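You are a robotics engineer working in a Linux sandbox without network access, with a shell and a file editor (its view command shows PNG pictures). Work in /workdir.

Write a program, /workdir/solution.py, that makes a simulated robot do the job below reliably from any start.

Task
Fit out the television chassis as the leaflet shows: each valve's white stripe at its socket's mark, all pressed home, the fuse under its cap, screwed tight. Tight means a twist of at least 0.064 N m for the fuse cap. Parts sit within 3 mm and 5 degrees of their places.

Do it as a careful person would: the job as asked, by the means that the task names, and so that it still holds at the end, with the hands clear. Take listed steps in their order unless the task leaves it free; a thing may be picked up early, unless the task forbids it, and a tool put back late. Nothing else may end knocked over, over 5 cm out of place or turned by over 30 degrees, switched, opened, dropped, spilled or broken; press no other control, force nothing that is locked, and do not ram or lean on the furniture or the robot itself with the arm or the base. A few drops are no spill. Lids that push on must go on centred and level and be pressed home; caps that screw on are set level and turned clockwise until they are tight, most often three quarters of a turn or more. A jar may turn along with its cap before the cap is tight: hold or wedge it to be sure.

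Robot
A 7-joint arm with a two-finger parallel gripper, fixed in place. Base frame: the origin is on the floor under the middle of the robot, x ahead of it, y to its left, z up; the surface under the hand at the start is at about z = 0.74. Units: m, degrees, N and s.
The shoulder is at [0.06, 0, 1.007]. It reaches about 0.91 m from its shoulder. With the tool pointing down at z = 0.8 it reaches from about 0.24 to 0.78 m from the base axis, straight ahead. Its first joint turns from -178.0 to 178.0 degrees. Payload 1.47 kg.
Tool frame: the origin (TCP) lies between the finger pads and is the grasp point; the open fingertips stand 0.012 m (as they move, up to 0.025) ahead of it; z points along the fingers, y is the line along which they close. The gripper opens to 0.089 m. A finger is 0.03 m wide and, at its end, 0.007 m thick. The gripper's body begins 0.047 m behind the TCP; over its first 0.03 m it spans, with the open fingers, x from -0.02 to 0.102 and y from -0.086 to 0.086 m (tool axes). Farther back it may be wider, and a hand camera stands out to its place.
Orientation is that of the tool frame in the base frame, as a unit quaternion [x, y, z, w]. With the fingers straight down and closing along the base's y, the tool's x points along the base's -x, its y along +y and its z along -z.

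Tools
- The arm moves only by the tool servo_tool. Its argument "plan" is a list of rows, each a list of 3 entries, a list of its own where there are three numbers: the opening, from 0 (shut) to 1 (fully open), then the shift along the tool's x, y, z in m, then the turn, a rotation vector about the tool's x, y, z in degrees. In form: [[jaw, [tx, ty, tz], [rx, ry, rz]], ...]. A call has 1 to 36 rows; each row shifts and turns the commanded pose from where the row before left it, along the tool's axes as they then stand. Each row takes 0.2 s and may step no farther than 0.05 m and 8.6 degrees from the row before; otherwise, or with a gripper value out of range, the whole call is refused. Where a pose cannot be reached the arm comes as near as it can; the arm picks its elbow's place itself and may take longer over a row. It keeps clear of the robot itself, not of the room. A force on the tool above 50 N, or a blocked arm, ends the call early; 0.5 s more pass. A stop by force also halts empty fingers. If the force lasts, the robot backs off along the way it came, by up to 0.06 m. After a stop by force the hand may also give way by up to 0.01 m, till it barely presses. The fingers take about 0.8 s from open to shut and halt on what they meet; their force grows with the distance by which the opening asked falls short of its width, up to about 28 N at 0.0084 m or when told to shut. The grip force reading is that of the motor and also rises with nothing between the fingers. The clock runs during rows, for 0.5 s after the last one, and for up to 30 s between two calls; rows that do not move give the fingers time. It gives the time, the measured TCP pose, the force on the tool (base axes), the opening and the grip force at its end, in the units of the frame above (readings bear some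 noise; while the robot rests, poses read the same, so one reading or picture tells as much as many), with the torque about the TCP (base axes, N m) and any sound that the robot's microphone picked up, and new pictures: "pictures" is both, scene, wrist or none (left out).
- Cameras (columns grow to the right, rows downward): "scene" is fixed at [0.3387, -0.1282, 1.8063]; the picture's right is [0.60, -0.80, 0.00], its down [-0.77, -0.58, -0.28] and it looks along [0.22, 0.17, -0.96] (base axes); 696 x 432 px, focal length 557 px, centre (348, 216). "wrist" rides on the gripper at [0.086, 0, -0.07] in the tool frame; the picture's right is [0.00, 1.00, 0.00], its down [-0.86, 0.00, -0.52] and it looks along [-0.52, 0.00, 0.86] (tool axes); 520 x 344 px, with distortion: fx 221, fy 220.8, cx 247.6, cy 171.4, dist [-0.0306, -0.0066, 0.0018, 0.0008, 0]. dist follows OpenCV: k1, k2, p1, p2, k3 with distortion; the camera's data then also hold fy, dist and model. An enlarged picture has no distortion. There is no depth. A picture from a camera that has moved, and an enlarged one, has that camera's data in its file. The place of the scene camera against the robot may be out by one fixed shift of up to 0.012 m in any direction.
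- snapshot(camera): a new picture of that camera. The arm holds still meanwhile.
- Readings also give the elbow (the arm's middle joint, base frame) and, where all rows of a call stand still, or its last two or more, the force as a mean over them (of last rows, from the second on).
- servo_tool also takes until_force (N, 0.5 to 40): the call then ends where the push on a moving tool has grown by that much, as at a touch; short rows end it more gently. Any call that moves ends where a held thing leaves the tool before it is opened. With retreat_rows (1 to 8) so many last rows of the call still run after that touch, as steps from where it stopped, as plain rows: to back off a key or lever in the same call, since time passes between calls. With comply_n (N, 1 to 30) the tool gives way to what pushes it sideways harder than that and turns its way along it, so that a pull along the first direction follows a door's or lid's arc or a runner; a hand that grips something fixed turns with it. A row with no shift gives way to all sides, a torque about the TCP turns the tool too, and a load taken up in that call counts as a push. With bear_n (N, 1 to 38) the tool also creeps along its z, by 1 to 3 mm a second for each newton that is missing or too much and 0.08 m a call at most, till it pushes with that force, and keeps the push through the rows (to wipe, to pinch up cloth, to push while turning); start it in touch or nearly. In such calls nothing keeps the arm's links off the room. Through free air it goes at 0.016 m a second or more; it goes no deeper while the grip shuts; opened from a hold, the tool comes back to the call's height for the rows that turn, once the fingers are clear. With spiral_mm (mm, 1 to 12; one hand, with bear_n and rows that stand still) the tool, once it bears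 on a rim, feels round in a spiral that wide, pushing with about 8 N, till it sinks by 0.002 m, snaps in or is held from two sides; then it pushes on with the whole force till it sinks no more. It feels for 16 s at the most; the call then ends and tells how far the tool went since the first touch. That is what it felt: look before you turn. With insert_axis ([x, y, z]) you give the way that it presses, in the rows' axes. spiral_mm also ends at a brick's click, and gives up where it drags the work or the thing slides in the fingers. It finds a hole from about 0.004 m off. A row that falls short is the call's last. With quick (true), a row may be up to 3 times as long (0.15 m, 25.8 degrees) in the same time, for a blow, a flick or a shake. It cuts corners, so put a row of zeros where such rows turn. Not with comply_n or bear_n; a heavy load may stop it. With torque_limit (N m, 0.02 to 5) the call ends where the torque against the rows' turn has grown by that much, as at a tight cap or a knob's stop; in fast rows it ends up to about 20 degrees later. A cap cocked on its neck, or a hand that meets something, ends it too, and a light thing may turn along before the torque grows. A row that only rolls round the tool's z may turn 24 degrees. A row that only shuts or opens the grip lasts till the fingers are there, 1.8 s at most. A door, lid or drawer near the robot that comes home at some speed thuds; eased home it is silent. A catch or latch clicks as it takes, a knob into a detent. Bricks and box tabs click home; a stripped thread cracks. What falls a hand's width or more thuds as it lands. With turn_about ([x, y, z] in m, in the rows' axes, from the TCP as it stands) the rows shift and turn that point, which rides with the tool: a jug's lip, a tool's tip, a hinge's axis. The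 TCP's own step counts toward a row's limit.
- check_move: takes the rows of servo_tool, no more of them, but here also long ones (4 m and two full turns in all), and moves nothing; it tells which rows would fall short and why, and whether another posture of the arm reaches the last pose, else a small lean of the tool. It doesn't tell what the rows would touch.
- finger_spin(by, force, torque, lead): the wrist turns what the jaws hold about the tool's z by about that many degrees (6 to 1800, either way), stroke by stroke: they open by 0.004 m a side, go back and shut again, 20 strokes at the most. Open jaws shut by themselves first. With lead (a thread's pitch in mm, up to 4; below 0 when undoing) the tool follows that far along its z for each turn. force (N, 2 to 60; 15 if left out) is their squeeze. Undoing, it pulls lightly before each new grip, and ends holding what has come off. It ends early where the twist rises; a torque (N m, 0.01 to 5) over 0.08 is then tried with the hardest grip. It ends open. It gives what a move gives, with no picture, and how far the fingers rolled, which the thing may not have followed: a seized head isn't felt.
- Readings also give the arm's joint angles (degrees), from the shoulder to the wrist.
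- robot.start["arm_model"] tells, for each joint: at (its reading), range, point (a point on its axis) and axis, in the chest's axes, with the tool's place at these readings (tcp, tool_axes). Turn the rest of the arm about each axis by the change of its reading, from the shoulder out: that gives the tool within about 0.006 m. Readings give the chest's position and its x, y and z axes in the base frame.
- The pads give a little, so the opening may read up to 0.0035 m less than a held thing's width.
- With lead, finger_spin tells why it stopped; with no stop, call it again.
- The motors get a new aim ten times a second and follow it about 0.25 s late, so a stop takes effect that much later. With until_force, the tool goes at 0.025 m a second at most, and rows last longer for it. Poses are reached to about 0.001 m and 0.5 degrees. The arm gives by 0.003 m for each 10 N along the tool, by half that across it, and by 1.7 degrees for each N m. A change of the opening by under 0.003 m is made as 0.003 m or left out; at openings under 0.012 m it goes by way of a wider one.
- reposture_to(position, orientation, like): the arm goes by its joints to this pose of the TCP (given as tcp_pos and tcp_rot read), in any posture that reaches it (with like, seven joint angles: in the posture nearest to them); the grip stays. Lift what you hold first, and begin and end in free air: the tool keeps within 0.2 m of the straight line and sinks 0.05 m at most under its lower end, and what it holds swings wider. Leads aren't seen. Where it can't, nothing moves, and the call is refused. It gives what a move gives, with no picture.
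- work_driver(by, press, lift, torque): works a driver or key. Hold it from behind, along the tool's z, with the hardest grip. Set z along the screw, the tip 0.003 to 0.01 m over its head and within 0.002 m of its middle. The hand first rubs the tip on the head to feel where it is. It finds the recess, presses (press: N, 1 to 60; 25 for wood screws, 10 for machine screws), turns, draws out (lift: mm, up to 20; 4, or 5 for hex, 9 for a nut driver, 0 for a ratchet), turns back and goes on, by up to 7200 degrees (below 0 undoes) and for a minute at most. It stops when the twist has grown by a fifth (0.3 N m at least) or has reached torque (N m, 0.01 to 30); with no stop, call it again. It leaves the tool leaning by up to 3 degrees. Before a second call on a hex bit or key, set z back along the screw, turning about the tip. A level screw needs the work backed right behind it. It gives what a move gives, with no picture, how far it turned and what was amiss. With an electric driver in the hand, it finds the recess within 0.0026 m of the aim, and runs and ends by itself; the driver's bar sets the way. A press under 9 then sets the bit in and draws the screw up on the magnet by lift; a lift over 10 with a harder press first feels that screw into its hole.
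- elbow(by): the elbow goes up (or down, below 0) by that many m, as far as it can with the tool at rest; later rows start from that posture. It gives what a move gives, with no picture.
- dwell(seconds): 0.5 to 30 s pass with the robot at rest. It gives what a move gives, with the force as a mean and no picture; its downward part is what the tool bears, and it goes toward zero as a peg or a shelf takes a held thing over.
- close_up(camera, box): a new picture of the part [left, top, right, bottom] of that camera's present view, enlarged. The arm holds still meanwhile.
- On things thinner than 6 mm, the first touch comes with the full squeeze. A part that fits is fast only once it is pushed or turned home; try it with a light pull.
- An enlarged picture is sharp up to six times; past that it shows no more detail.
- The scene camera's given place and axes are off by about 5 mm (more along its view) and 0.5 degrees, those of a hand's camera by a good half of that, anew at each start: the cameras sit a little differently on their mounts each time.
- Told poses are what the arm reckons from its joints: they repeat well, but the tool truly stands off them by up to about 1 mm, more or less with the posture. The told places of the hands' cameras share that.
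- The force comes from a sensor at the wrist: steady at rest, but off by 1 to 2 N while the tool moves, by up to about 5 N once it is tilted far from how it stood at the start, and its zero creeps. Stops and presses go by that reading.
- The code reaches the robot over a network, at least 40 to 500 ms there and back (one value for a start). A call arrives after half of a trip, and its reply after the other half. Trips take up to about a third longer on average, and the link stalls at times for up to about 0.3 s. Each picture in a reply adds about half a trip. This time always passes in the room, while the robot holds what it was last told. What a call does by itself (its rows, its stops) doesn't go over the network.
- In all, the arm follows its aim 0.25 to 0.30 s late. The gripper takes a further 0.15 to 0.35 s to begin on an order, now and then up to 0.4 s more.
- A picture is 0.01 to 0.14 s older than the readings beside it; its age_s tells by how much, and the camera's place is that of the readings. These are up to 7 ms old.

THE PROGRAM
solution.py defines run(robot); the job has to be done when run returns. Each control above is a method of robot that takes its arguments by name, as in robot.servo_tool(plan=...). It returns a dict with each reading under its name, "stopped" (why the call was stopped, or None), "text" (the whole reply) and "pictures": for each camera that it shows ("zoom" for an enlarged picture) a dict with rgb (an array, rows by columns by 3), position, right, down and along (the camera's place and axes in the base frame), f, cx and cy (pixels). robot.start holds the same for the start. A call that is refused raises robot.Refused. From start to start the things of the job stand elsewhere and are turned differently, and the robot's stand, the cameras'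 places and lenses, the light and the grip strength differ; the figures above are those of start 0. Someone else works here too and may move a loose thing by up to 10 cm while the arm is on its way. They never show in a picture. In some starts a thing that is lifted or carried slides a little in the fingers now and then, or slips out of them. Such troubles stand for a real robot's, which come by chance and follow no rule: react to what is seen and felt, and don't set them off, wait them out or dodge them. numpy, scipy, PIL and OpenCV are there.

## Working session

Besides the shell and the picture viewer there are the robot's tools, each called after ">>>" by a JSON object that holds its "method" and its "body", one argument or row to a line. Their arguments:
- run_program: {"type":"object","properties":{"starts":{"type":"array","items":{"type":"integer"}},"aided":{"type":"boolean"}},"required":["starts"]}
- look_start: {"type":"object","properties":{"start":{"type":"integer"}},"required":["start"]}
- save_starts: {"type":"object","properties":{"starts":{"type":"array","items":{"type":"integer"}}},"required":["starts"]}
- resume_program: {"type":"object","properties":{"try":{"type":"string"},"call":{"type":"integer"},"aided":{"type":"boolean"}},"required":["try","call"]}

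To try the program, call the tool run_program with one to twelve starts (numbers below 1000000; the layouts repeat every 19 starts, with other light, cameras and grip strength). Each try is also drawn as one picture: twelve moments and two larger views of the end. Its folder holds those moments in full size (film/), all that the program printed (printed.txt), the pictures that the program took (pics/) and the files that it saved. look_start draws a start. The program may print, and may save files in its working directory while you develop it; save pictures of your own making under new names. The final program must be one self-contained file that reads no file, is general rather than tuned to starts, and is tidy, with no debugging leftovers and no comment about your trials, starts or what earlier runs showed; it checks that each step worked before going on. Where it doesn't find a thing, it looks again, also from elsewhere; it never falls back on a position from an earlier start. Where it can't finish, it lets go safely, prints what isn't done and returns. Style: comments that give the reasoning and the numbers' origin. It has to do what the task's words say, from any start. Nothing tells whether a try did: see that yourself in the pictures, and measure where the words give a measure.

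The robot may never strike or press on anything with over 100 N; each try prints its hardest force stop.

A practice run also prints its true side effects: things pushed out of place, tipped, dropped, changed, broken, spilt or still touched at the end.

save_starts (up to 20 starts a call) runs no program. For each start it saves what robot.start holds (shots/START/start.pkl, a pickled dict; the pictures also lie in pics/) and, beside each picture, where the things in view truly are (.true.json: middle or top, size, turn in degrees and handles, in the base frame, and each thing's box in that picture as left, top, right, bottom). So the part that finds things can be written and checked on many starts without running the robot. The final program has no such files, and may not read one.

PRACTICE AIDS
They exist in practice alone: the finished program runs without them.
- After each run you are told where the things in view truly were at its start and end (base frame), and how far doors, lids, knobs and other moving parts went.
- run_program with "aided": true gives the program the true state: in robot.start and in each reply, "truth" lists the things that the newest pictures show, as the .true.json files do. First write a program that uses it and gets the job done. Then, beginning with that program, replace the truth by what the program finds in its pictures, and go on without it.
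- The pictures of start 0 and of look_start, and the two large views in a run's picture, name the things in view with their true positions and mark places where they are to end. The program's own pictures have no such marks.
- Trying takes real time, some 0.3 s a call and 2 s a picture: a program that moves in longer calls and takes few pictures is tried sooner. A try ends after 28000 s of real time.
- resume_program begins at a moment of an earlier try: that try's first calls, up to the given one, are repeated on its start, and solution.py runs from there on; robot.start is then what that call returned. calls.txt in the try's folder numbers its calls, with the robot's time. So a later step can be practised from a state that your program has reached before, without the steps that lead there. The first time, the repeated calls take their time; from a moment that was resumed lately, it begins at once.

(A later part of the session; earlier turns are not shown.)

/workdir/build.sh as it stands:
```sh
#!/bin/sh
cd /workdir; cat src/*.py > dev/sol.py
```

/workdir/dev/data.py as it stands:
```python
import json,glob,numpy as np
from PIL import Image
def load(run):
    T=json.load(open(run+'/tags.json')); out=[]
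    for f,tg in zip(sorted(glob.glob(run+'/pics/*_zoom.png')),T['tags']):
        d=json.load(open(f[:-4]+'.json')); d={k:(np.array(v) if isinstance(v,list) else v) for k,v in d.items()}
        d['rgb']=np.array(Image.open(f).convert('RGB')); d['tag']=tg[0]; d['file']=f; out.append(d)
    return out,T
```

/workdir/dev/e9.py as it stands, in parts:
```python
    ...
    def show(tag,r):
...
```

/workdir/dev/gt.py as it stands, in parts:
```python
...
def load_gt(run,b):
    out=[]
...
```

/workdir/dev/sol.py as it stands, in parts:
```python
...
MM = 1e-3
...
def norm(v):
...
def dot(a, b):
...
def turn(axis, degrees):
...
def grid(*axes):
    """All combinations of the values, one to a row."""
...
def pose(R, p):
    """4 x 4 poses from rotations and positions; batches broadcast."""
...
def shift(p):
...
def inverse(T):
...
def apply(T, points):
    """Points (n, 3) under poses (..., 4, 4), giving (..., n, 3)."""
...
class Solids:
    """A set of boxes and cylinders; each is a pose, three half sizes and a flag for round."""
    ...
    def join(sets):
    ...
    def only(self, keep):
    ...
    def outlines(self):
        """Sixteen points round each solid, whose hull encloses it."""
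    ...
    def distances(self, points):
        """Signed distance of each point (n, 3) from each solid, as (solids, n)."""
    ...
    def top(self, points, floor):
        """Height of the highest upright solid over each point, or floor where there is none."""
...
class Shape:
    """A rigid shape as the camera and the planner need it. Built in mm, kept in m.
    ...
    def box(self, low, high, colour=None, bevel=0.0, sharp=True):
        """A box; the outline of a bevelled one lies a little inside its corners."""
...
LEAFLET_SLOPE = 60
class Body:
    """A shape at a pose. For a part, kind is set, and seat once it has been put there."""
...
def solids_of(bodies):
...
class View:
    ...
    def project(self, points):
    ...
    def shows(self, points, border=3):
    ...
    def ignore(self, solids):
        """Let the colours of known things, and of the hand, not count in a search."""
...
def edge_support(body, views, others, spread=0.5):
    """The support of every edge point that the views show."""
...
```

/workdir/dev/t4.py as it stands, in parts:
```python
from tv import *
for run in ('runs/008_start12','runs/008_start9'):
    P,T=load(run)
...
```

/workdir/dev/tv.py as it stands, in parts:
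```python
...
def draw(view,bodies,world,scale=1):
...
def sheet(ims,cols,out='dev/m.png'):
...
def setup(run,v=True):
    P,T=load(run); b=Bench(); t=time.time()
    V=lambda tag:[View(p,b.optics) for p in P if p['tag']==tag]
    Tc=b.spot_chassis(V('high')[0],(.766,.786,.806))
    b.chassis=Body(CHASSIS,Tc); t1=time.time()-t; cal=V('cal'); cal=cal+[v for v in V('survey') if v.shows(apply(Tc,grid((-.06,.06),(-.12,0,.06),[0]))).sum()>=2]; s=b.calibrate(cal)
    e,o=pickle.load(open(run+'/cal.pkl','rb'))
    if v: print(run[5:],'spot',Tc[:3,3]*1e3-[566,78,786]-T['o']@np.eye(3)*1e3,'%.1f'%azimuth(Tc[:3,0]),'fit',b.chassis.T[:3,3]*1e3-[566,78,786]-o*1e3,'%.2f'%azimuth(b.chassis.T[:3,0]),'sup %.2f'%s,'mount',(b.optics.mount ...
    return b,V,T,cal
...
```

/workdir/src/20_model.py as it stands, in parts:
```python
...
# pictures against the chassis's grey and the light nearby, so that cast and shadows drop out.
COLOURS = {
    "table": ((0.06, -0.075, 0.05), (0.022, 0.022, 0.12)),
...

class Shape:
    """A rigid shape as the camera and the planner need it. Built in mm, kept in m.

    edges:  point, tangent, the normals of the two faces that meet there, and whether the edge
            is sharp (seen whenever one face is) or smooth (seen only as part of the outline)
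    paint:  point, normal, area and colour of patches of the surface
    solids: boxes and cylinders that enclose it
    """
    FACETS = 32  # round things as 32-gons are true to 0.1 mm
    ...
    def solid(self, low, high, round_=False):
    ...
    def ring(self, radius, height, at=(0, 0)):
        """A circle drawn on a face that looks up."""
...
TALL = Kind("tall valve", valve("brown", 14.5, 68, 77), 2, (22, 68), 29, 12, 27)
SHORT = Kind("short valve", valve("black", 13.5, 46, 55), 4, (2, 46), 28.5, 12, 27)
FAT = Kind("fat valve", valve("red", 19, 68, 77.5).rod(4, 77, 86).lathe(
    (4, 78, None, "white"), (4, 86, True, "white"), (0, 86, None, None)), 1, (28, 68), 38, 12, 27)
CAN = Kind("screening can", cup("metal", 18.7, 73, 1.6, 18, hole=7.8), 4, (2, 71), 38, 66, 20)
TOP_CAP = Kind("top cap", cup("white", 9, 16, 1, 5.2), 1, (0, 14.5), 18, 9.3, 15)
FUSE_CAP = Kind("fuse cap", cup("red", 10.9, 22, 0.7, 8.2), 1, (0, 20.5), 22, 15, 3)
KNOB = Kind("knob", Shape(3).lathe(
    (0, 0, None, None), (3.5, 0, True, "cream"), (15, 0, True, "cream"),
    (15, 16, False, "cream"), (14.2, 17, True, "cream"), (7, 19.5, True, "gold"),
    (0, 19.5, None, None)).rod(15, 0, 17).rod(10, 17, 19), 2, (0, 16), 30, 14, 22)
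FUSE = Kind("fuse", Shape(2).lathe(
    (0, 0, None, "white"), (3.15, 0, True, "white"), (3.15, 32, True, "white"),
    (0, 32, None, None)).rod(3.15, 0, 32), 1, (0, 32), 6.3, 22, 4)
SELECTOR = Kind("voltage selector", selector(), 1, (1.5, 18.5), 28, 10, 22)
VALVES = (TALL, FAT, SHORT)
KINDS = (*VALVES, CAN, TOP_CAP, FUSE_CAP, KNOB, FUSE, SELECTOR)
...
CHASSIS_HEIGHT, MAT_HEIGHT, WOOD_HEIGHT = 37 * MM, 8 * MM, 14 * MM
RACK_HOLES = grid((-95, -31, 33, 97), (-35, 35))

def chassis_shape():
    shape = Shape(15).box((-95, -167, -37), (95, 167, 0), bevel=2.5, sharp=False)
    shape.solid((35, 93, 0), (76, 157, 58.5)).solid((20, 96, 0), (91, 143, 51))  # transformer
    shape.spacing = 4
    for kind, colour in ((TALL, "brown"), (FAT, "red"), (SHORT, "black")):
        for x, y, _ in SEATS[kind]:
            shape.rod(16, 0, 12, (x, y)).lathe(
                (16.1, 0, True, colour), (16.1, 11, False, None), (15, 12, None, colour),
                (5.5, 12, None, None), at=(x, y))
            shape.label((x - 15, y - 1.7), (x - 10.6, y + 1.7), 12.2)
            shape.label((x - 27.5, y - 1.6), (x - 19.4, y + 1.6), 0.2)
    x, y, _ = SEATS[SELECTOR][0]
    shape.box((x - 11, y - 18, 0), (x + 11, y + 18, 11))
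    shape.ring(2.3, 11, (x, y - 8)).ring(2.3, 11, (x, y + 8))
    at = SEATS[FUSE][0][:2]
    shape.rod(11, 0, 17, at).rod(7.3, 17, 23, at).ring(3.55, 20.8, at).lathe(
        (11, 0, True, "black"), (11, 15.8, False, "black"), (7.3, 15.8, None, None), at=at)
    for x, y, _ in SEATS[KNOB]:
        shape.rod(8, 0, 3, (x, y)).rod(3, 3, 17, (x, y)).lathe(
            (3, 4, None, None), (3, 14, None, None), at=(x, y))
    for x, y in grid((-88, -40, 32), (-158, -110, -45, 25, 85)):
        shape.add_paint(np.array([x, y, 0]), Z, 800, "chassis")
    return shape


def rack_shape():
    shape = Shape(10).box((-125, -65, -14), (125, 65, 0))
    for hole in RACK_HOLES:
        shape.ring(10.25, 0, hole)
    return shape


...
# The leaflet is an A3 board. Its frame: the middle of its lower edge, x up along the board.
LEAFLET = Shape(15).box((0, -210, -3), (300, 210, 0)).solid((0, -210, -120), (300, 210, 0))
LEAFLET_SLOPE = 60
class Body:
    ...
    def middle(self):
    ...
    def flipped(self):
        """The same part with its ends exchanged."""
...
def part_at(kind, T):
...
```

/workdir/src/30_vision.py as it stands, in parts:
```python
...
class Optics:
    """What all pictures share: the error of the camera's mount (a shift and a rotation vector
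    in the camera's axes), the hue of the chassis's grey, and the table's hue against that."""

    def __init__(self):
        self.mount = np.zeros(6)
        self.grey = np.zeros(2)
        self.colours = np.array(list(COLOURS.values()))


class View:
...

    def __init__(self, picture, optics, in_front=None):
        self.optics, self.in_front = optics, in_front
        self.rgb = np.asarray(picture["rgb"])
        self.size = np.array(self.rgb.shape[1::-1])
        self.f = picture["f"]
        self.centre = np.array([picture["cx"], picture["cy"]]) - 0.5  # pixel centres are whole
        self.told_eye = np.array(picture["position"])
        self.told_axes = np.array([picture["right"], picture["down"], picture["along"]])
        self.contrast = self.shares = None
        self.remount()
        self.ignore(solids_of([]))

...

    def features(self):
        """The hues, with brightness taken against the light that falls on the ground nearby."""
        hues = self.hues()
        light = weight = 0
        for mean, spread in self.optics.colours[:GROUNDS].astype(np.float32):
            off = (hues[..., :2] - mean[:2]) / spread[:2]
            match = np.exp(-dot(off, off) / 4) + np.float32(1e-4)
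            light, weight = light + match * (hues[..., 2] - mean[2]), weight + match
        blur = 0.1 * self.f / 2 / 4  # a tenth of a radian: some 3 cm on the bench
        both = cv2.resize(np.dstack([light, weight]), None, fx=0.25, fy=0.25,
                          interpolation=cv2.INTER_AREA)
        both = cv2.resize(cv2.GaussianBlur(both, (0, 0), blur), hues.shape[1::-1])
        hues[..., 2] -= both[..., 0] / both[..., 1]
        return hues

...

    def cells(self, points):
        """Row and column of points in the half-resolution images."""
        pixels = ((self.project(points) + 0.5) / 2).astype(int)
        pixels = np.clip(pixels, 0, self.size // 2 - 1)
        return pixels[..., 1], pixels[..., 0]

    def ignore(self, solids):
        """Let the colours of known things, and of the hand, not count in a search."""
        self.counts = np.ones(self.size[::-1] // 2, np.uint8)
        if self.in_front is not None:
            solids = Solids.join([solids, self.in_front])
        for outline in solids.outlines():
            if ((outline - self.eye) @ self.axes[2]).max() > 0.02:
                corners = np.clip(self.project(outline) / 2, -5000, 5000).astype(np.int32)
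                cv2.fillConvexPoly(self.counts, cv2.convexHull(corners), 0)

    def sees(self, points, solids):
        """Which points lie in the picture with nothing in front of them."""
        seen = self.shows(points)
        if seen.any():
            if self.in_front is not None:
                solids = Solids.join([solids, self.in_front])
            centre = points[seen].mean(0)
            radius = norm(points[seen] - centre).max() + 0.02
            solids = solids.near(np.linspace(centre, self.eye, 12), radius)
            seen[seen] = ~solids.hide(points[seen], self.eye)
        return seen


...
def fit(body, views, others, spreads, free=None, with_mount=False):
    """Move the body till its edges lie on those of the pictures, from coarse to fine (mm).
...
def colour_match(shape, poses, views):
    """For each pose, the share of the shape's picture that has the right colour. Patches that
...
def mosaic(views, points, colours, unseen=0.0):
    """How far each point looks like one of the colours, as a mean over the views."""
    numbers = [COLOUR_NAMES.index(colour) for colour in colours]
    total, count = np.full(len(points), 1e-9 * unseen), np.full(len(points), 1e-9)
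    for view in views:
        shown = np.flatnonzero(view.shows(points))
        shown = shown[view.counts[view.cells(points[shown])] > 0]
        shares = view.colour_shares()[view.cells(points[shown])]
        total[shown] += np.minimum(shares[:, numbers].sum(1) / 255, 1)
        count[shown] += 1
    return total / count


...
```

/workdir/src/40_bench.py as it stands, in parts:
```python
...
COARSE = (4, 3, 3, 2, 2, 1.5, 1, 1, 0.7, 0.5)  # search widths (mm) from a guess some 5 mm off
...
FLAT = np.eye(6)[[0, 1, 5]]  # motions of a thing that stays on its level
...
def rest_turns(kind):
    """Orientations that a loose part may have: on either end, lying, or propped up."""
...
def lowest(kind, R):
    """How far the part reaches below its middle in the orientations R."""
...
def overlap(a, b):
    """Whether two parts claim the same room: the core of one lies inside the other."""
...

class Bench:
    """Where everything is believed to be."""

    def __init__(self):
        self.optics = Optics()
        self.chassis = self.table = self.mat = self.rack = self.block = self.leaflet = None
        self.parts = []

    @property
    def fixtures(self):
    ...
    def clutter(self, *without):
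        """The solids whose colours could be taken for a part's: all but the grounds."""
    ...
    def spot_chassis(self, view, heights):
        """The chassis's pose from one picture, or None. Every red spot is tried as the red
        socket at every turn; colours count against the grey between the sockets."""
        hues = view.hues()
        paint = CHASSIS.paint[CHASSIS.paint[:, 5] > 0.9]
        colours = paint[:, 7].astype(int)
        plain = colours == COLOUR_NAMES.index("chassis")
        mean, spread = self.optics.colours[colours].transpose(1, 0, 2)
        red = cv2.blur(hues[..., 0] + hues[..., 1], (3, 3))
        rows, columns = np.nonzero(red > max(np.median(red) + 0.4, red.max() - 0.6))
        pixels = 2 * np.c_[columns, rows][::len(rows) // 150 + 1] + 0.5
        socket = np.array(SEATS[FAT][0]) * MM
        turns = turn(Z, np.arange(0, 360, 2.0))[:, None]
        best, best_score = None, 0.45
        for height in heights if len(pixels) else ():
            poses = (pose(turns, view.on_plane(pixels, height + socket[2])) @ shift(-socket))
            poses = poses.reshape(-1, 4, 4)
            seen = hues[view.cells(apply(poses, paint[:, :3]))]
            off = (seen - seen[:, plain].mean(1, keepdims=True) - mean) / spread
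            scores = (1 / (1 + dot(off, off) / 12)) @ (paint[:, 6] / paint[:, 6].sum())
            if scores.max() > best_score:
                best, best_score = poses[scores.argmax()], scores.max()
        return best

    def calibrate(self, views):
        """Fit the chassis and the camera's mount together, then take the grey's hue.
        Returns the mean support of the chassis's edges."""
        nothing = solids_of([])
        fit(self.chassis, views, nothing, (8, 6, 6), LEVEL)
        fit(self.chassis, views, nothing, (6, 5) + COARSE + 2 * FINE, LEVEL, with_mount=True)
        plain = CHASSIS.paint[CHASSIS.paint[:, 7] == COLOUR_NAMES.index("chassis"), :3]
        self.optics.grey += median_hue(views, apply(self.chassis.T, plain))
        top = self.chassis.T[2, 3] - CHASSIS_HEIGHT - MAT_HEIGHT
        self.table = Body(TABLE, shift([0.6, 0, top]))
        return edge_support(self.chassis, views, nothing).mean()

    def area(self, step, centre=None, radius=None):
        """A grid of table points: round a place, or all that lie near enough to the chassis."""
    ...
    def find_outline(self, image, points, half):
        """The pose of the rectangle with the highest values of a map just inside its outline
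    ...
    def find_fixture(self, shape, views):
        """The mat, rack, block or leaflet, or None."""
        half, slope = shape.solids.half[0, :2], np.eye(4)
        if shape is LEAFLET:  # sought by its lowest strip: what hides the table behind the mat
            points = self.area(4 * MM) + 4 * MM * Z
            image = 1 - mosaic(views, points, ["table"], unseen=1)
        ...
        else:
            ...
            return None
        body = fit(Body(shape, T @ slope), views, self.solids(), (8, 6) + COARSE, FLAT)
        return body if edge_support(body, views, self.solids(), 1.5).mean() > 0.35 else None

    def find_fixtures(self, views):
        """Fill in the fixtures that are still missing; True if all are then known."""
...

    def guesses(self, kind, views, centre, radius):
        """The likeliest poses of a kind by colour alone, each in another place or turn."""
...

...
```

```bash
cd /workdir; cat > dev/t13.py <<'E'
from tv import *
from gt import load_gt
b,V,T,cal=setup('runs/008_start2',False); S=V('survey'); b.find_fixtures(S); G=load_gt('runs/008_start2',b)
print(b.leaflet.T)
ims=[]
for k in (10,11,16,17,18,19):
    v=S[k]; v.ignore(b.clutter()); im=draw(v,[b.leaflet],b.fixtures); m=cv2.resize(v.counts,im.shape[1::-1],interpolation=0); im[m==0,2]=255; ims.append(im)
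sheet(ims,3)
D=pickle.load(open('dev/col.pkl','rb'))
# mixtures
def em(A,K):
    X,w=A[:,:3],np.nan_to_num(A[:,3]); rng=np.random.default_rng(0); best=None
    for t in range(5):
        mu=X[rng.choice(len(X),K)]; sd=np.tile(X.std(0),(K,1)); pi=np.ones(K)/K
        for it in range(60):
            d=(((X[:,None]-mu)/sd)**2).sum(-1); L=pi*(1+d/6)**-4.5/sd.prod(1); r=L/L.sum(1,keepdims=True)*w[:,None]; u=r*9/(6+d)
            pi=r.sum(0)/r.sum(); mu=(u.T@X)/u.sum(0)[:,None]; sd=np.sqrt(np.einsum('nk,nkj->kj',u,(X[:,None]-mu)**2)/r.sum(0)[:,None])+[.004,.004,.02]
        ll=w@np.log(L.sum(1))/w.sum()
        if best is None or ll>best[0]: best=(ll,pi,mu,sd)
    return best
for name,K in (('dome',3),('glass',3),('metal',3)):
    A=np.concatenate([np.array(v) for k,v in D.items() if k[1]==name]); ll,pi,mu,sd=em(A,K); print(name,ll); print(np.c_[pi,mu,sd].round(3).tolist())
E
python dev/t13.py
```

```text
[[ 0.5   0.   -0.87  0.75]
 [-0.    1.    0.    0.06]
 [ 0.87  0.    0.5   0.74]
 [ 0.    0.    0.    1.  ]]
dome 6.0074996655681945
[[0.389, -0.002, 0.087, -0.464, 0.024, 0.072, 0.186], [0.435, -0.031, 0.108, -0.054, 0.019, 0.026, 0.364], [0.177, 0.05, -0.064, -0.545, 0.05, 0.057, 0.206]]
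glass 5.079559865234121
[[0.161, 0.1, -0.095, -0.89, 0.117, 0.08, 0.303], [0.342, -0.002, 0.071, -0.686, 0.027, 0.046, 0.368], [0.497, 0.017, -0.038, -0.518, 0.029, 0.048, 0.357]]
metal 6.78390120046841
[[0.089, -0.071, 0.009, -0.348, 0.069, 0.04, 0.19], [0.363, 0.029, 0.075, 0.122, 0.026, 0.04, 0.156], [0.548, 0.003, 0.095, 0.505, 0.02, 0.019, 0.306]]
```

View /workdir/dev/m.png

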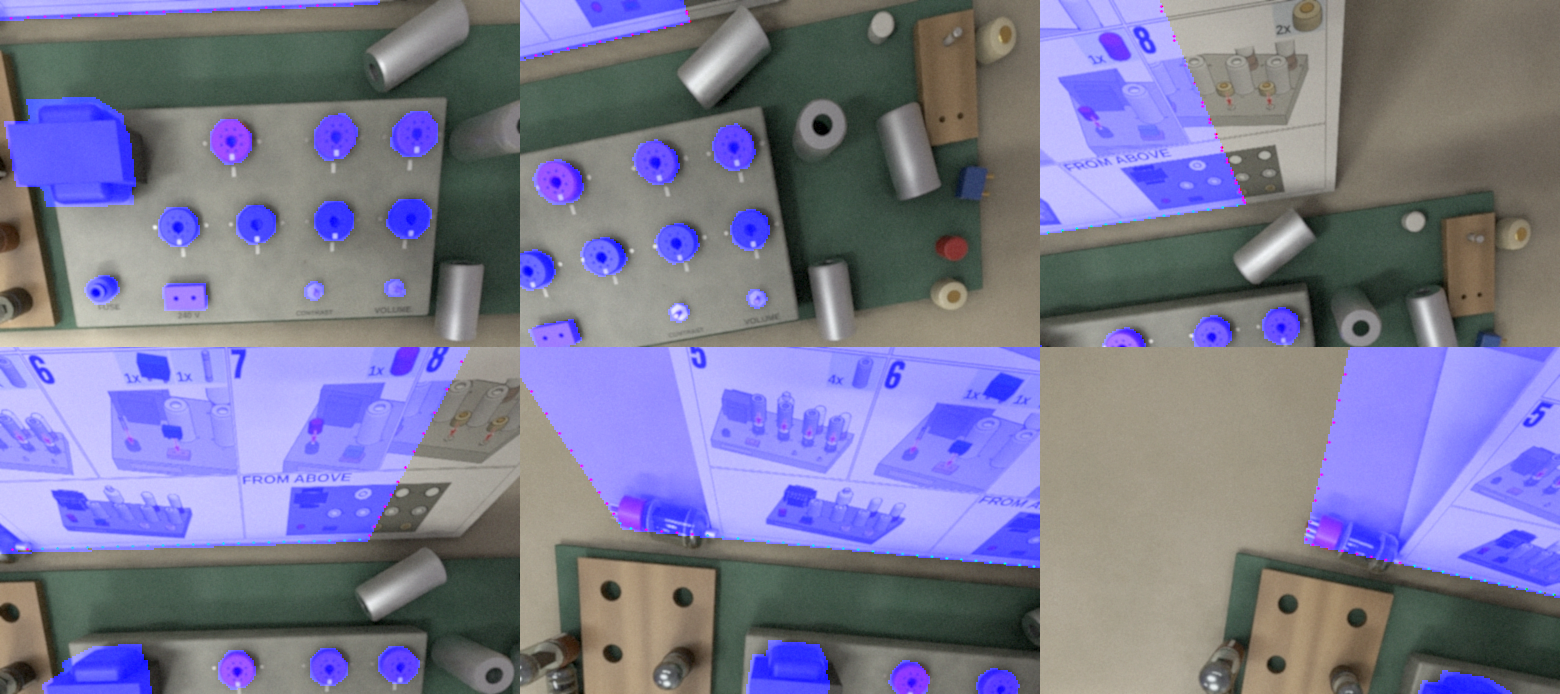

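```bash
cd /workdir; cat > dev/t14.py <<'E'
from tv import *
D=[]
for run in ('runs/008_start9','runs/008_start14','runs/007_start3'):
    b,V,T,cal=setup(run,False); D.append((b,[v for v in cal+V('survey')+V('part4')+V('part5')+V('part6') if v.shows(apply(b.chassis.T,[.055,.125,.03]))[0]]))
def sc(p):
    sh=Shape(4).box((p[0],p[2],0),(p[1],p[3],p[4])); sh.edges=sh.edges[(sh.edges[:,2]>.045)]
    return np.mean([edge_support(Body(sh,b.chassis.T),vs,solids_of([]),.7).mean() for b,vs in D])
p=np.array([35,76,93,157,58.5])
for it in range(2):
    for k in (2,3,0,1,4):
        c=[(sc(p+d*np.eye(5)[k]),d) for d in (np.arange(-16,17,1.) if it==0 else np.arange(-2,2.1,.5))]; s,d=max(c); p[k]+=d
    print(p,s)
sh=Shape(3).box((p[0],p[2],0),(p[1],p[3],p[4])).box((20,96,0),(91,143,51))
b,vs=D[0]; ims=[]
for v in vs:
    im=draw(v,[Body(sh,b.chassis.T)],[],2); c=(v.project(apply(b.chassis.T,[.055,.125,.03]))[0]*2).astype(int); im=np.pad(im,((200,200),(200,200),(0,0)))
    ims.append(im[c[1]:c[1]+400,c[0]:c[0]+400])
sheet(ims[:8],4)
E
python dev/t14.py
```

```text
[ 35.   75.   82.  157.   57.5] 0.7176367634618042
[ 35.   74.5  82.  157.   57.5] 0.7605086100654533
```

View /workdir/dev/m.png

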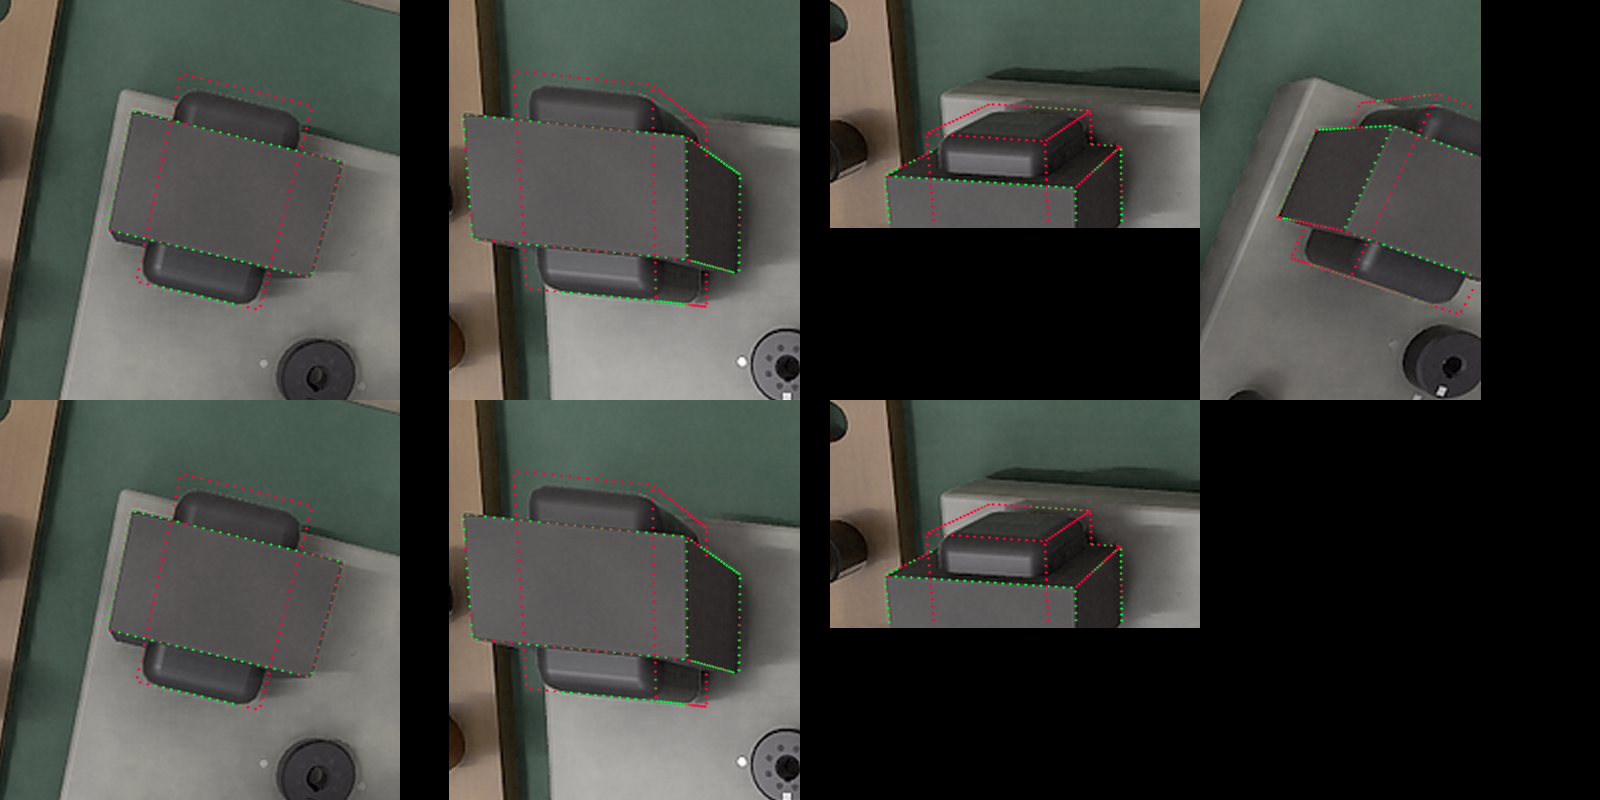

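```bash
cd /workdir; python - <<'E'
p='src/20_model.py'; s=open(p).read()
old=s[s.index('COLOURS = {'):s.index('class Shape:')]
new='''# Shiny surfaces have several rows, as they mirror lamp, room or mat.
COLOURS = (
    ("table", (0.06, -0.075, 0.05), (0.022, 0.022, 0.15)),
    ("mat", (-0.29, -0.11, -0.65), (0.04, 0.03, 0.25)),
    ("wood", (0.20, -0.22, -0.03), (0.04, 0.05, 0.18)),
    ("chassis", (0.0, 0.0, 0.08), (0.012, 0.015, 0.15)),
    ("metal", (0.0, 0.095, 0.50), (0.025, 0.022, 0.30)),
    ("metal", (0.03, 0.075, 0.12), (0.028, 0.04, 0.18)),
    ("metal", (-0.07, 0.01, -0.35), (0.06, 0.04, 0.20)),
    ("mirror", (0.0, 0.09, -0.46), (0.025, 0.07, 0.20)),
    ("mirror", (-0.03, 0.11, -0.05), (0.02, 0.028, 0.36)),
    ("glass", (0.0, 0.07, -0.69), (0.028, 0.046, 0.37)),
    ("glass", (0.02, -0.04, -0.52), (0.03, 0.05, 0.36)),
    ("black", (0.02, 0.08, -0.85), (0.03, 0.04, 0.35)),
    ("brown", (0.45, -0.22, -0.57), (0.08, 0.11, 0.30)),
    ("red", (1.0, 0.02, -0.55), (0.18, 0.05, 0.25)),
    ("blue", (-0.29, 0.62, -0.33), (0.07, 0.08, 0.20)),
    ("cream", (0.07, -0.14, 0.33), (0.02, 0.025, 0.20)),
    ("gold", (0.23, -0.52, -0.12), (0.05, 0.09, 0.30)),
    ("white", (0.03, 0.02, 0.35), (0.025, 0.025, 0.20)),
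)
COLOUR_NAMES = list(dict.fromkeys(row[0] for row in COLOURS))
GROUNDS = 4  # the first four colours are what parts lie on


'''
s=s.replace(old,new)
s=s.replace("shape.solid((35, 93, 0), (76, 157, 58.5)).solid((20, 96, 0), (91, 143, 51))","shape.box((35, 82, 0), (75, 157, 57.5)).solid((20, 97, 0), (90, 142, 50))")
s=s.replace("RACK_HOLES = grid((-95, -31, 33, 97), (-35, 35))","RACK_HOLES = grid((-95, -31, 33, 97), (-35, 35), [0])\nFUSE_HOLES = grid((-31, 31), [0], [0])  # the block has one; which end is not known beforehand")
s=s.replace("shape.ring(10.25, 0, hole)","shape.ring(10.25, 0, hole[:2])")
s=s.replace("LEAFLET = Shape(15).box((0, -210, -3), (300, 210, 0)).solid((0, -210, -120), (300, 210, 0))","LEAFLET = Shape(15).box((0, -210, -3), (300, 210, 0)).solid((0, -210, -250), (300, 210, 0))")
open(p,'w').write(s)

p='src/30_vision.py'; s=open(p).read()
s=s.replace('''        self.colours = np.array(list(COLOURS.values()))
''','''        self.colours = np.array([row[1:] for row in COLOURS], np.float32)
        self.chassis = None
''')
s=s.replace('''    in the camera's axes), the hue of the chassis's grey, and the table's hue against that."""''','''    in the camera's axes), the hue of the chassis's grey, the colours against that, and the
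    chassis, since its grey is a ground colour only where it stands."""''')
old=s[s.index('    def features(self):'):s.index('    def cells(')]
new='''    def cover(self, solids):
        """A half-resolution mask of where the solids show."""
        mask = np.zeros(self.size[::-1] // 2, np.uint8)
        for outline in solids.outlines():
            if ((outline - self.eye) @ self.axes[2]).max() > 0.02:
                corners = np.clip(self.project(outline) / 2, -5000, 5000).astype(np.int32)
                cv2.fillConvexPoly(mask, cv2.convexHull(corners), 1)
        return mask > 0

    def features(self, possible):
        """The hues, with brightness taken against the light that falls on the ground nearby."""
        hues = self.hues()
        light = weight = 0
        for (mean, spread), where in zip(self.optics.colours[:GROUNDS], possible):
            off = (hues[..., :2] - mean[:2]) / spread[:2]
            match = np.exp(-dot(off, off) / 4) * where + np.float32(1e-4)
            light, weight = light + match * (hues[..., 2] - mean[2]), weight + match
        blur = 0.1 * self.f / 2 / 4  # a tenth of a radian: some 3 cm on the bench
        both = cv2.resize(np.dstack([light, weight]), None, fx=0.25, fy=0.25,
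                          interpolation=cv2.INTER_AREA)
        both = cv2.resize(cv2.GaussianBlur(both, (0, 0), blur), hues.shape[1::-1])
        hues[..., 2] -= both[..., 0] / both[..., 1]
        return hues

    def colour_shares(self):
        """For each pixel and colour, its odds (0 to 255) against the ground colours."""
        if self.shares is None:
            possible = [1, 1, 1, self.cover(self.optics.chassis.solids.only([0]))]
            features = self.features(possible)
            likely = np.zeros(features.shape[:2] + (len(COLOUR_NAMES),), np.float32)
            for (name, *_), (mean, spread) in zip(COLOURS, self.optics.colours):
                off = (features - mean) / spread
                density = (1 + dot(off, off) / 6) ** -4.5 / spread.prod()  # Student's t
                likely[..., COLOUR_NAMES.index(name)] += density
            likely[..., GROUNDS - 1] *= possible[-1]
            rivals = likely[..., :GROUNDS].sum(-1, keepdims=True) + 12  # 12: any other colour
            rivals = rivals + likely * (np.arange(len(COLOUR_NAMES)) >= GROUNDS)
            self.shares = (255 * likely / rivals).astype(np.uint8)
        return self.shares

'''
s=s.replace(old,new)
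old=s[s.index('        self.counts = np.ones('):s.index('    def sees(')]
s=s.replace(old,'''        self.counts = ~self.cover(Solids.join([solids, self.in_front]))

''')
s=s.replace("    def __init__(self, picture, optics, in_front=None):","    def __init__(self, picture, optics, in_front):")
s=s.replace('''            if self.in_front is not None:
                solids = Solids.join([solids, self.in_front])
''','''            solids = Solids.join([solids, self.in_front])
''')
s=s.replace("shown = shown[view.counts[view.cells(points[shown])] > 0]","shown = shown[view.counts[view.cells(points[shown])]]")
open(p,'w').write(s)

p='src/40_bench.py'; s=open(p).read()
s=s.replace('''        mean, spread = self.optics.colours[colours].transpose(1, 0, 2)
''','''        rows = [[row[0] for row in COLOURS].index(COLOUR_NAMES[number]) for number in colours]
        mean, spread = self.optics.colours[rows].transpose(1, 0, 2)
''')
s=s.replace("        nothing = solids_of([])\n","        nothing, self.optics.chassis = solids_of([]), self.chassis\n")
s=s.replace('''        body = fit(Body(shape, T @ slope), views, self.solids(), (8, 6) + COARSE, FLAT)
''','''        # Things that lie against its ends can mislead the map, so its edges decide lengthwise.
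        slides = np.arange(-0.12, 0.121, 0.006) if shape is LEAFLET else [0]
        body = max((Body(shape, T @ slope @ shift(slide * Y)) for slide in slides),
                   key=lambda body: (edge_support(body, views, self.solids(), 4) - 0.3).sum())
        fit(body, views, self.solids(), (8, 6) + COARSE, FLAT)
''')
s=s[:s.index('    def guesses(')]+'''    def in_holes(self, kind):
        """Poses of a part that stands in a hole of the rack or the block."""
        holder, holes = (self.block, FUSE_HOLES) if kind is FUSE else (self.rack, RACK_HOLES)
        return shift(apply(holder.T, holes * MM) - (kind is FUSE) * WOOD_HEIGHT * Z)

    def guesses(self, kind, views, centre, radius):
        """Poses in which a part could rest, at all places that show one of its colours."""
        places = self.area(np.clip(kind.width / 6, 2 * MM, 5 * MM), centre, radius)
        ground = self.mat.solids.top(places, places[:, 2])
        raised = solids_of([self.rack, self.block, self.chassis]).only([0, 1, 2]).top(places, ground)
        places = np.r_[np.c_[places[:, :2], ground], np.c_[places[:, :2], raised][raised > ground]]
        turns = rest_turns(kind)
        drops = np.round(lowest(kind, turns) / (4 * MM)) * 4 * MM
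        colours = {COLOUR_NAMES[int(number)] for number in kind.shape.paint[:, 7]}
        poses = [self.in_holes(kind) if kind in (*VALVES, FUSE) else np.zeros((0, 4, 4))]
        for drop in np.unique(drops):
            middles = places + drop * Z
            middles = middles[mosaic(views, middles, colours) > 0.5]
            if len(middles):
                middles = middles[self.solids().distances(middles).min(0) > 0.3 * kind.width]
                poses.append((pose(turns[drops == drop, None], middles)
                              @ shift(-kind.middle)).reshape(-1, 4, 4))
        return np.concatenate(poses)

    def rate(self, part, views, others):
        """How well a part explains the pictures, from 0 to 1: edges and colours both count.
        Pictures in which it has no edge to show say nothing."""
        edges = edge_support(part, views, others)
        return np.sqrt(edges.sum() / (len(edges) + 10)
                       * colour_match(part.shape, part.T[None], views)[0])

    def settle_ends(self, part, views, others, spreads):
        """Fit a part both ways round; return the better fit and by how much it is better."""
        both = [fit(one, views, others, spreads) for one in (part.flipped(), part)]
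        if part.kind in VALVES or part.kind is SELECTOR:  # their ends differ in colour
            votes = [100 * self.rate(one, views, others) for one in both]
        else:  # only the rings of bores and holes tell
            votes = [(edge_support(one, views, others) - 0.5).sum() for one in both]
        return both[int(votes[1] >= votes[0])], abs(votes[1] - votes[0])

    def refine(self, part, views):
        """Fit a guess to the sharpest pictures of it. Returns its rating and the fitted part."""
        near = sorted((view for view in views if view.shows(part.middle, 15)),
                      key=lambda view: norm(view.eye - part.middle) / view.f)[:6]
        others = self.solids().near(part.middle[None], 0.25)
        if len(near) < 2:
            return 0, part
        fit(part, near, others, (4, 3, 2, 1.5) if part.kind.size > 0.02 else (2, 2, 1.5, 1))
        if self.rate(part, near, others) > 0.35:
            part, _ = self.settle_ends(part, near, others, COARSE[4:])
        return self.rate(part, near, others) * self.rests(part), part

    def rests(self, part):
        """Whether a pose is possible: touching something, and neither in the table nor in
        another part. The limits allow for a rough fit."""
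        gap = part.middle[2] - lowest(part.kind, part.T[:3, :3]) - self.table.T[2, 3]
        raised = solids_of([self.mat, self.rack, self.block, self.chassis])
        floor = raised.top(part.middle + grid(*[(-0.01, 0.01)] * 2, [0]), self.table.T[2, 3])
        return (-4 * MM < gap < floor.max() - self.table.T[2, 3] + 0.012
                and not any(overlap(part, other) for other in self.parts))

    def missing(self, kind):
        return kind.count - sum(part.kind is kind for part in self.parts)

    def find_parts(self, views, centre=None, radius=None):
        """Search the views for missing parts; True if none is missing afterward.

        Large kinds come first and what is found no longer counts, so that a piece of a large
        part is not taken for a small one. At each place, kinds of like size compete.
        """
        for kinds in ((FAT, TALL, SHORT, CAN), (SELECTOR, KNOB, FUSE_CAP), (TOP_CAP,), (FUSE,)):
            for view in views:
                view.ignore(self.clutter())
            pools = {kind: Guesses(kind, self.guesses(kind, views, centre, radius), views)
                     for kind in kinds if self.missing(kind)}
            patience = 12
            while pools and patience:
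                lead = max(pools.values(), key=Guesses.promise)
                if not lead.promise():
                    break
                place = lead.middles[lead.scores.argmax()]
                tried = [self.refine(part, views) for pool in pools.values()
                         for part in pool.take(place, 3)]
                rating, part = max(tried, key=lambda entry: (entry[0] - 0.4) * entry[1].kind.size ** 0.5)
                self.debug.append((rating, part))
                if rating < 0.52:
                    patience -= 1
                    continue
                part.rating = rating
                self.parts.append(part)
                for view in views:
                    view.ignore(self.clutter())
                pools = {kind: pool for kind, pool in pools.items() if self.missing(kind)}
                for pool in pools.values():
                    pool.score_near(part.middle, views)
        return not any(self.missing(kind) for kind in KINDS)


'''
s=s.replace('''class Bench:
''','''class Guesses:
    """Poses that a part of one kind might have, scored by colour alone."""

    def __init__(self, kind, poses, views):
        scores = colour_match(kind.shape, poses, views)
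        self.kind, self.poses, self.scores = kind, poses[scores > 0.35], scores[scores > 0.35]
        self.middles = apply(self.poses, kind.middle)[:, 0]

    def promise(self):
        return max(self.scores.max(initial=0) - 0.35, 0) * self.kind.size

    def score_near(self, place, views):
        near = (norm(self.middles - place) < 0.1) & (self.scores > 0)
        self.scores[near] = colour_match(self.kind.shape, self.poses[near], views)

    def take(self, place, count):
        """The best few guesses near a place that are unlike each other; they are struck off."""
        for _ in range(count):
            scores = self.scores * (norm(self.middles - place) < 0.025)
            if scores.max(initial=0) <= 0.35:
                return
            best = self.poses[scores.argmax()]
            alike = norm(self.middles - self.middles[scores.argmax()]) < 0.3 * self.kind.size + 2 * MM
            self.scores[alike & (np.abs(self.poses[:, :3, 2] @ best[:3, 2]) > 0.85)] = 0
            yield part_at(self.kind, best)


class Bench:
''').replace("        self.parts = []\n","        self.parts = []\n        self.debug = []\n")
open(p,'w').write(s)
E
sed -i 's/View(p,b.optics)/View(p,b.optics,solids_of([]))/' dev/tv.py; ./build.sh; cat > dev/par.sh <<'E'
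#!/bin/sh
# run a dev script on all datasets, two at a time
export OMP_NUM_THREADS=1 OPENBLAS_NUM_THREADS=1
python $1 0 3 12 14 > /tmp/a.txt 2>&1 &
python $1 2 7 8 9 > /tmp/b.txt 2>&1; wait; cat /tmp/a.txt /tmp/b.txt
E
chmod +x dev/par.sh; dev/par.sh dev/t8.py
```

```text
Traceback (most recent call last):
  File "/workdir/dev/t8.py", line 17, in <module>
    b,V,T,cal=setup(run,False); S=V('survey'); b.find_fixtures(S); t=time.time()
                                               ~~~~~~~~~~~~~~~^^^
  File "/workdir/dev/sol.py", line 924, in find_fixtures
    self.mat = self.mat or self.find_fixture(MAT, views)
                           ~~~~~~~~~~~~~~~~~^^^^^^^^^^^^
  File "/workdir/dev/sol.py", line 904, in find_fixture
    image = mosaic(views, points, ["mat", "wood"])
  File "/workdir/dev/sol.py", line 719, in mosaic
    shares = view.colour_shares()[view.cells(points[shown])]
             ~~~~~~~~~~~~~~~~~~^^
  File "/workdir/dev/sol.py", line 574, in colour_shares
    features = self.features(possible)
  File "/workdir/dev/sol.py", line 561, in features
    match = np.exp(-dot(off, off) / 4) * where + np.float32(1e-4)
            ~~~~~~~~~~~~~~~~~~~~~~~~~~~^~~~~~~
ValueError: operands could not be broadcast together with shapes (174,260) (173,260) 
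Traceback (most recent call last):
  File "/workdir/dev/t8.py", line 17, in <module>
    b,V,T,cal=setup(run,False); S=V('survey'); b.find_fixtures(S); t=time.time()
                                               ~~~~~~~~~~~~~~~^^^
  File "/workdir/dev/sol.py", line 924, in find_fixtures
    self.mat = self.mat or self.find_fixture(MAT, views)
                           ~~~~~~~~~~~~~~~~~^^^^^^^^^^^^
  File "/workdir/dev/sol.py", line 904, in find_fixture
    image = mosaic(views, points, ["mat", "wood"])
  File "/workdir/dev/sol.py", line 719, in mosaic
    shares = view.colour_shares()[view.cells(points[shown])]
             ~~~~~~~~~~~~~~~~~~^^
  File "/workdir/dev/sol.py", line 574, in colour_shares
    features = self.features(possible)
  File "/workdir/dev/sol.py", line 561, in features
    match = np.exp(-dot(off, off) / 4) * where + np.float32(1e-4)
            ~~~~~~~~~~~~~~~~~~~~~~~~~~~^~~~~~~
ValueError: operands could not be broadcast together with shapes (174,260) (173,260) 
```

```bash
cd /workdir; python - <<'E'
p='src/30_vision.py'; s=open(p).read()
s=s.replace('''        self.rgb = np.asarray(picture["rgb"])
        self.size = np.array(self.rgb.shape[1::-1])
''','''        self.size = np.array(np.shape(picture["rgb"])[1::-1]) // 2 * 2
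        self.rgb = np.asarray(picture["rgb"])[:self.size[1], :self.size[0]]
''')
open(p,'w').write(s)
E
./build.sh;  dev/par.sh dev/t8.py
```

```text
Traceback (most recent call last):
  File "/workdir/dev/t8.py", line 18, in <module>
    ok=b.find_parts(S); print(run,ok,'%.1f'%(time.time()-t),'min rating %.2f'%min(p.rating for p in b.parts)); compare(b,T)
  File "/workdir/dev/sol.py", line 1002, in find_parts
    view.ignore(self.clutter())
                ~~~~~~~~~~~~^^
  File "/workdir/dev/sol.py", line 818, in clutter
    return Solids.join([fittings, self.leaflet.solids.only([0]),
                                  ^^^^^^^^^^^^^^^^^^^
AttributeError: 'NoneType' object has no attribute 'solids'
Traceback (most recent call last):
  File "/workdir/dev/t8.py", line 18, in <module>
    ok=b.find_parts(S); print(run,ok,'%.1f'%(time.time()-t),'min rating %.2f'%min(p.rating for p in b.parts)); compare(b,T)
  File "/workdir/dev/sol.py", line 1002, in find_parts
    view.ignore(self.clutter())
                ~~~~~~~~~~~~^^
  File "/workdir/dev/sol.py", line 818, in clutter
    return Solids.join([fittings, self.leaflet.solids.only([0]),
                                  ^^^^^^^^^^^^^^^^^^^
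AttributeError: 'NoneType' object has no attribute 'solids'
```

```bash
cd /workdir; cat > dev/t11.py <<'E'
from tv import *
b,V,T,cal=setup('runs/008_start2',False); S=V('survey'); b.find_fixtures(S); print(b.mat,b.rack,b.block)
points=b.area(4*MM)+4*MM*Z; image = 1 - mosaic(S, points, ["table"], unseen=1); image[apply(inverse(b.mat.T), points)[:, 0] < .145] = 0
T=b.find_outline(image,points,np.array([.02,.21])); print(T); slope=pose(turn(Y, -LEAFLET_SLOPE), -0.02 * X)
for sl in np.arange(-.12,.121,.012):
    e=edge_support(Body(LEAFLET,T@slope@shift(sl*Y)),S,b.solids(),4); print('%.3f %d %.2f %.1f'%(sl,len(e),e.mean(),(e-.3).sum()))
E
python dev/t11.py
```

```text
<sol.Body object at 0x7f054df011d0> <sol.Body object at 0x7f054df2c770> <sol.Body object at 0x7f054df2c8a0>
NoneTraceback (most recent call last):
  File "/workdir/dev/t11.py", line 6, in <module>
    e=edge_support(Body(LEAFLET,T@slope@shift(sl*Y)),S,b.solids(),4); print('%.3f %d %.2f %.1f'%(sl,len(e),e.mean(),(e-.3).sum()))
                                ~^~~~~~
ValueError: matmul: Input operand 0 does not have enough dimensions (has 0, gufunc core with signature (n?,k),(k,m?)->(n?,m?) requires 1)
```

```bash
cd /workdir; python - <<'E'
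p='src/30_vision.py'; s=open(p).read()
old=s[s.index('            rivals = likely[..., :GROUNDS]'):s.index('            self.shares = (255')]
s=s.replace(old,'''            rivals = likely + likely[..., :GROUNDS].sum(-1, keepdims=True) + 12  # 12: any colour
            rivals[..., :GROUNDS] = likely.sum(-1, keepdims=True) + 12
''').replace('''"""For each pixel and colour, its odds (0 to 255) against the ground colours."""''','''"""For each pixel and colour, its chance (0 to 255). A part's colour competes only with
        the ground's, since parts share their colours; a ground colour competes with all."""''')
open(p,'w').write(s)
E
./build.sh;  dev/par.sh dev/t8.py
```

```text
runs/007_start0 False 18.7 min rating 0.54
    MISS tall valve [0.575, 0.258, 0.789] t25
    MISS cartridge fuse [0.687, -0.26, 0.764] t0
    FALSE fuse [832.96 248.31 754.45] r0.54 t52
runs/007_start3 False 27.4 min rating 0.58
    MISS short valve [0.475, 0.464, 0.758] t81
    MISS tall valve [0.626, 0.459, 0.759] t82
    MISS short valve [0.528, 0.435, 0.762] t92
    MISS short valve [0.496, 0.31, 0.783] t0
    MISS short valve [0.624, 0.31, 0.783] t0
    MISS tall valve [0.56, 0.31, 0.794] t0
    MISS valve top cap [0.763, -0.194, 0.748] t180
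    MISS cartridge fuse [0.687, -0.26, 0.764] t0
    off voltage selector [-3.69 -0.03 -2.23] dt -68 t90 r0.58
    MISS screening can [0.579, -0.306, 0.764] t98
    FALSE fuse cap [ 521.37 -278.62  759.22] r0.66 t3
runs/008_start12 False 21.0 min rating 0.55
    MISS tall valve [0.624, 0.38, 0.794] t0
    MISS short valve [0.496, 0.31, 0.783] t0
    MISS short valve [0.624, 0.31, 0.783] t0
    MISS tall valve [0.56, 0.31, 0.794] t0
    MISS voltage selector [0.461, -0.149, 0.755] t90
    MISS valve top cap [0.723, -0.211, 0.756] t0
    MISS cartridge fuse [0.687, -0.26, 0.764] t0
runs/008_start14 False 16.2 min rating 0.54
    MISS tall valve [0.61, 0.26, 0.794] t0
    off valve top cap [-0.41  0.44 -0.23] dt 89 t0 r0.54
    off voltage selector [-2.96  7.02  1.4 ] dt -64 t90 r0.57
    MISS cartridge fuse [0.737, -0.31, 0.764] t0
    FALSE fuse cap [ 512.14 -282.1   758.87] r0.68 t2
runs/008_start2 False 18.4 min rating 0.52
    MISS tall valve [0.626, 0.328, 0.792] t0
    MISS fat valve [0.757, 0.229, 0.758] t90
    MISS short valve [0.496, 0.21, 0.783] t0
    MISS short valve [0.624, 0.21, 0.783] t0
    MISS tall valve [0.56, 0.21, 0.794] t0
    off valve top cap [-0.88 -0.51 -0.78] dt 178 t0 r0.68
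    MISS cartridge fuse [0.687, -0.36, 0.764] t0
    off voltage selector [-0.07  6.48 -1.46] dt -78 t90 r0.57
    FALSE fuse cap [760.14 255.56 764.23] r0.52 t71
runs/008_start7 False 20.4 min rating 0.53
    off short valve [-0.14  0.13  3.43] dt 0 t0 r0.60
    MISS tall valve [0.56, 0.31, 0.794] t0
    off voltage selector [-2.74 -0.22 -0.74] dt -66 t90 r0.53
    MISS cartridge fuse [0.687, -0.26, 0.764] t0
runs/008_start8 False 23.1 min rating 0.72
    MISS fat valve [0.718, 0.371, 0.758] t90
    MISS short valve [0.549, 0.364, 0.754] t93
    MISS short valve [0.502, 0.359, 0.758] t80
    MISS tall valve [0.65, 0.349, 0.76] t100
    MISS short valve [0.624, 0.21, 0.783] t0
    MISS tall valve [0.56, 0.21, 0.794] t0
    MISS short valve [0.412, 0.151, 0.754] t92
    MISS screening can [0.562, -0.237, 0.784] t0
    MISS screening can [0.632, -0.237, 0.784] t0
    MISS screening can [0.697, -0.237, 0.784] t0
    MISS valve top cap [0.692, -0.297, 0.756] t0
    MISS screening can [0.629, -0.309, 0.767] t90
    MISS cartridge fuse [0.687, -0.36, 0.764] t0
    MISS voltage selector [0.687, -0.41, 0.747] t90
runs/008_start9 False 16.5 min rating 0.53
    MISS tall valve [0.61, 0.36, 0.794] t0
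    MISS cartridge fuse [0.737, -0.21, 0.764] t0
    off voltage selector [ 0.95 -5.48  3.54] dt -80 t90 r0.53
    FALSE fuse [935.43 291.8  760.77] r0.57 t163
```

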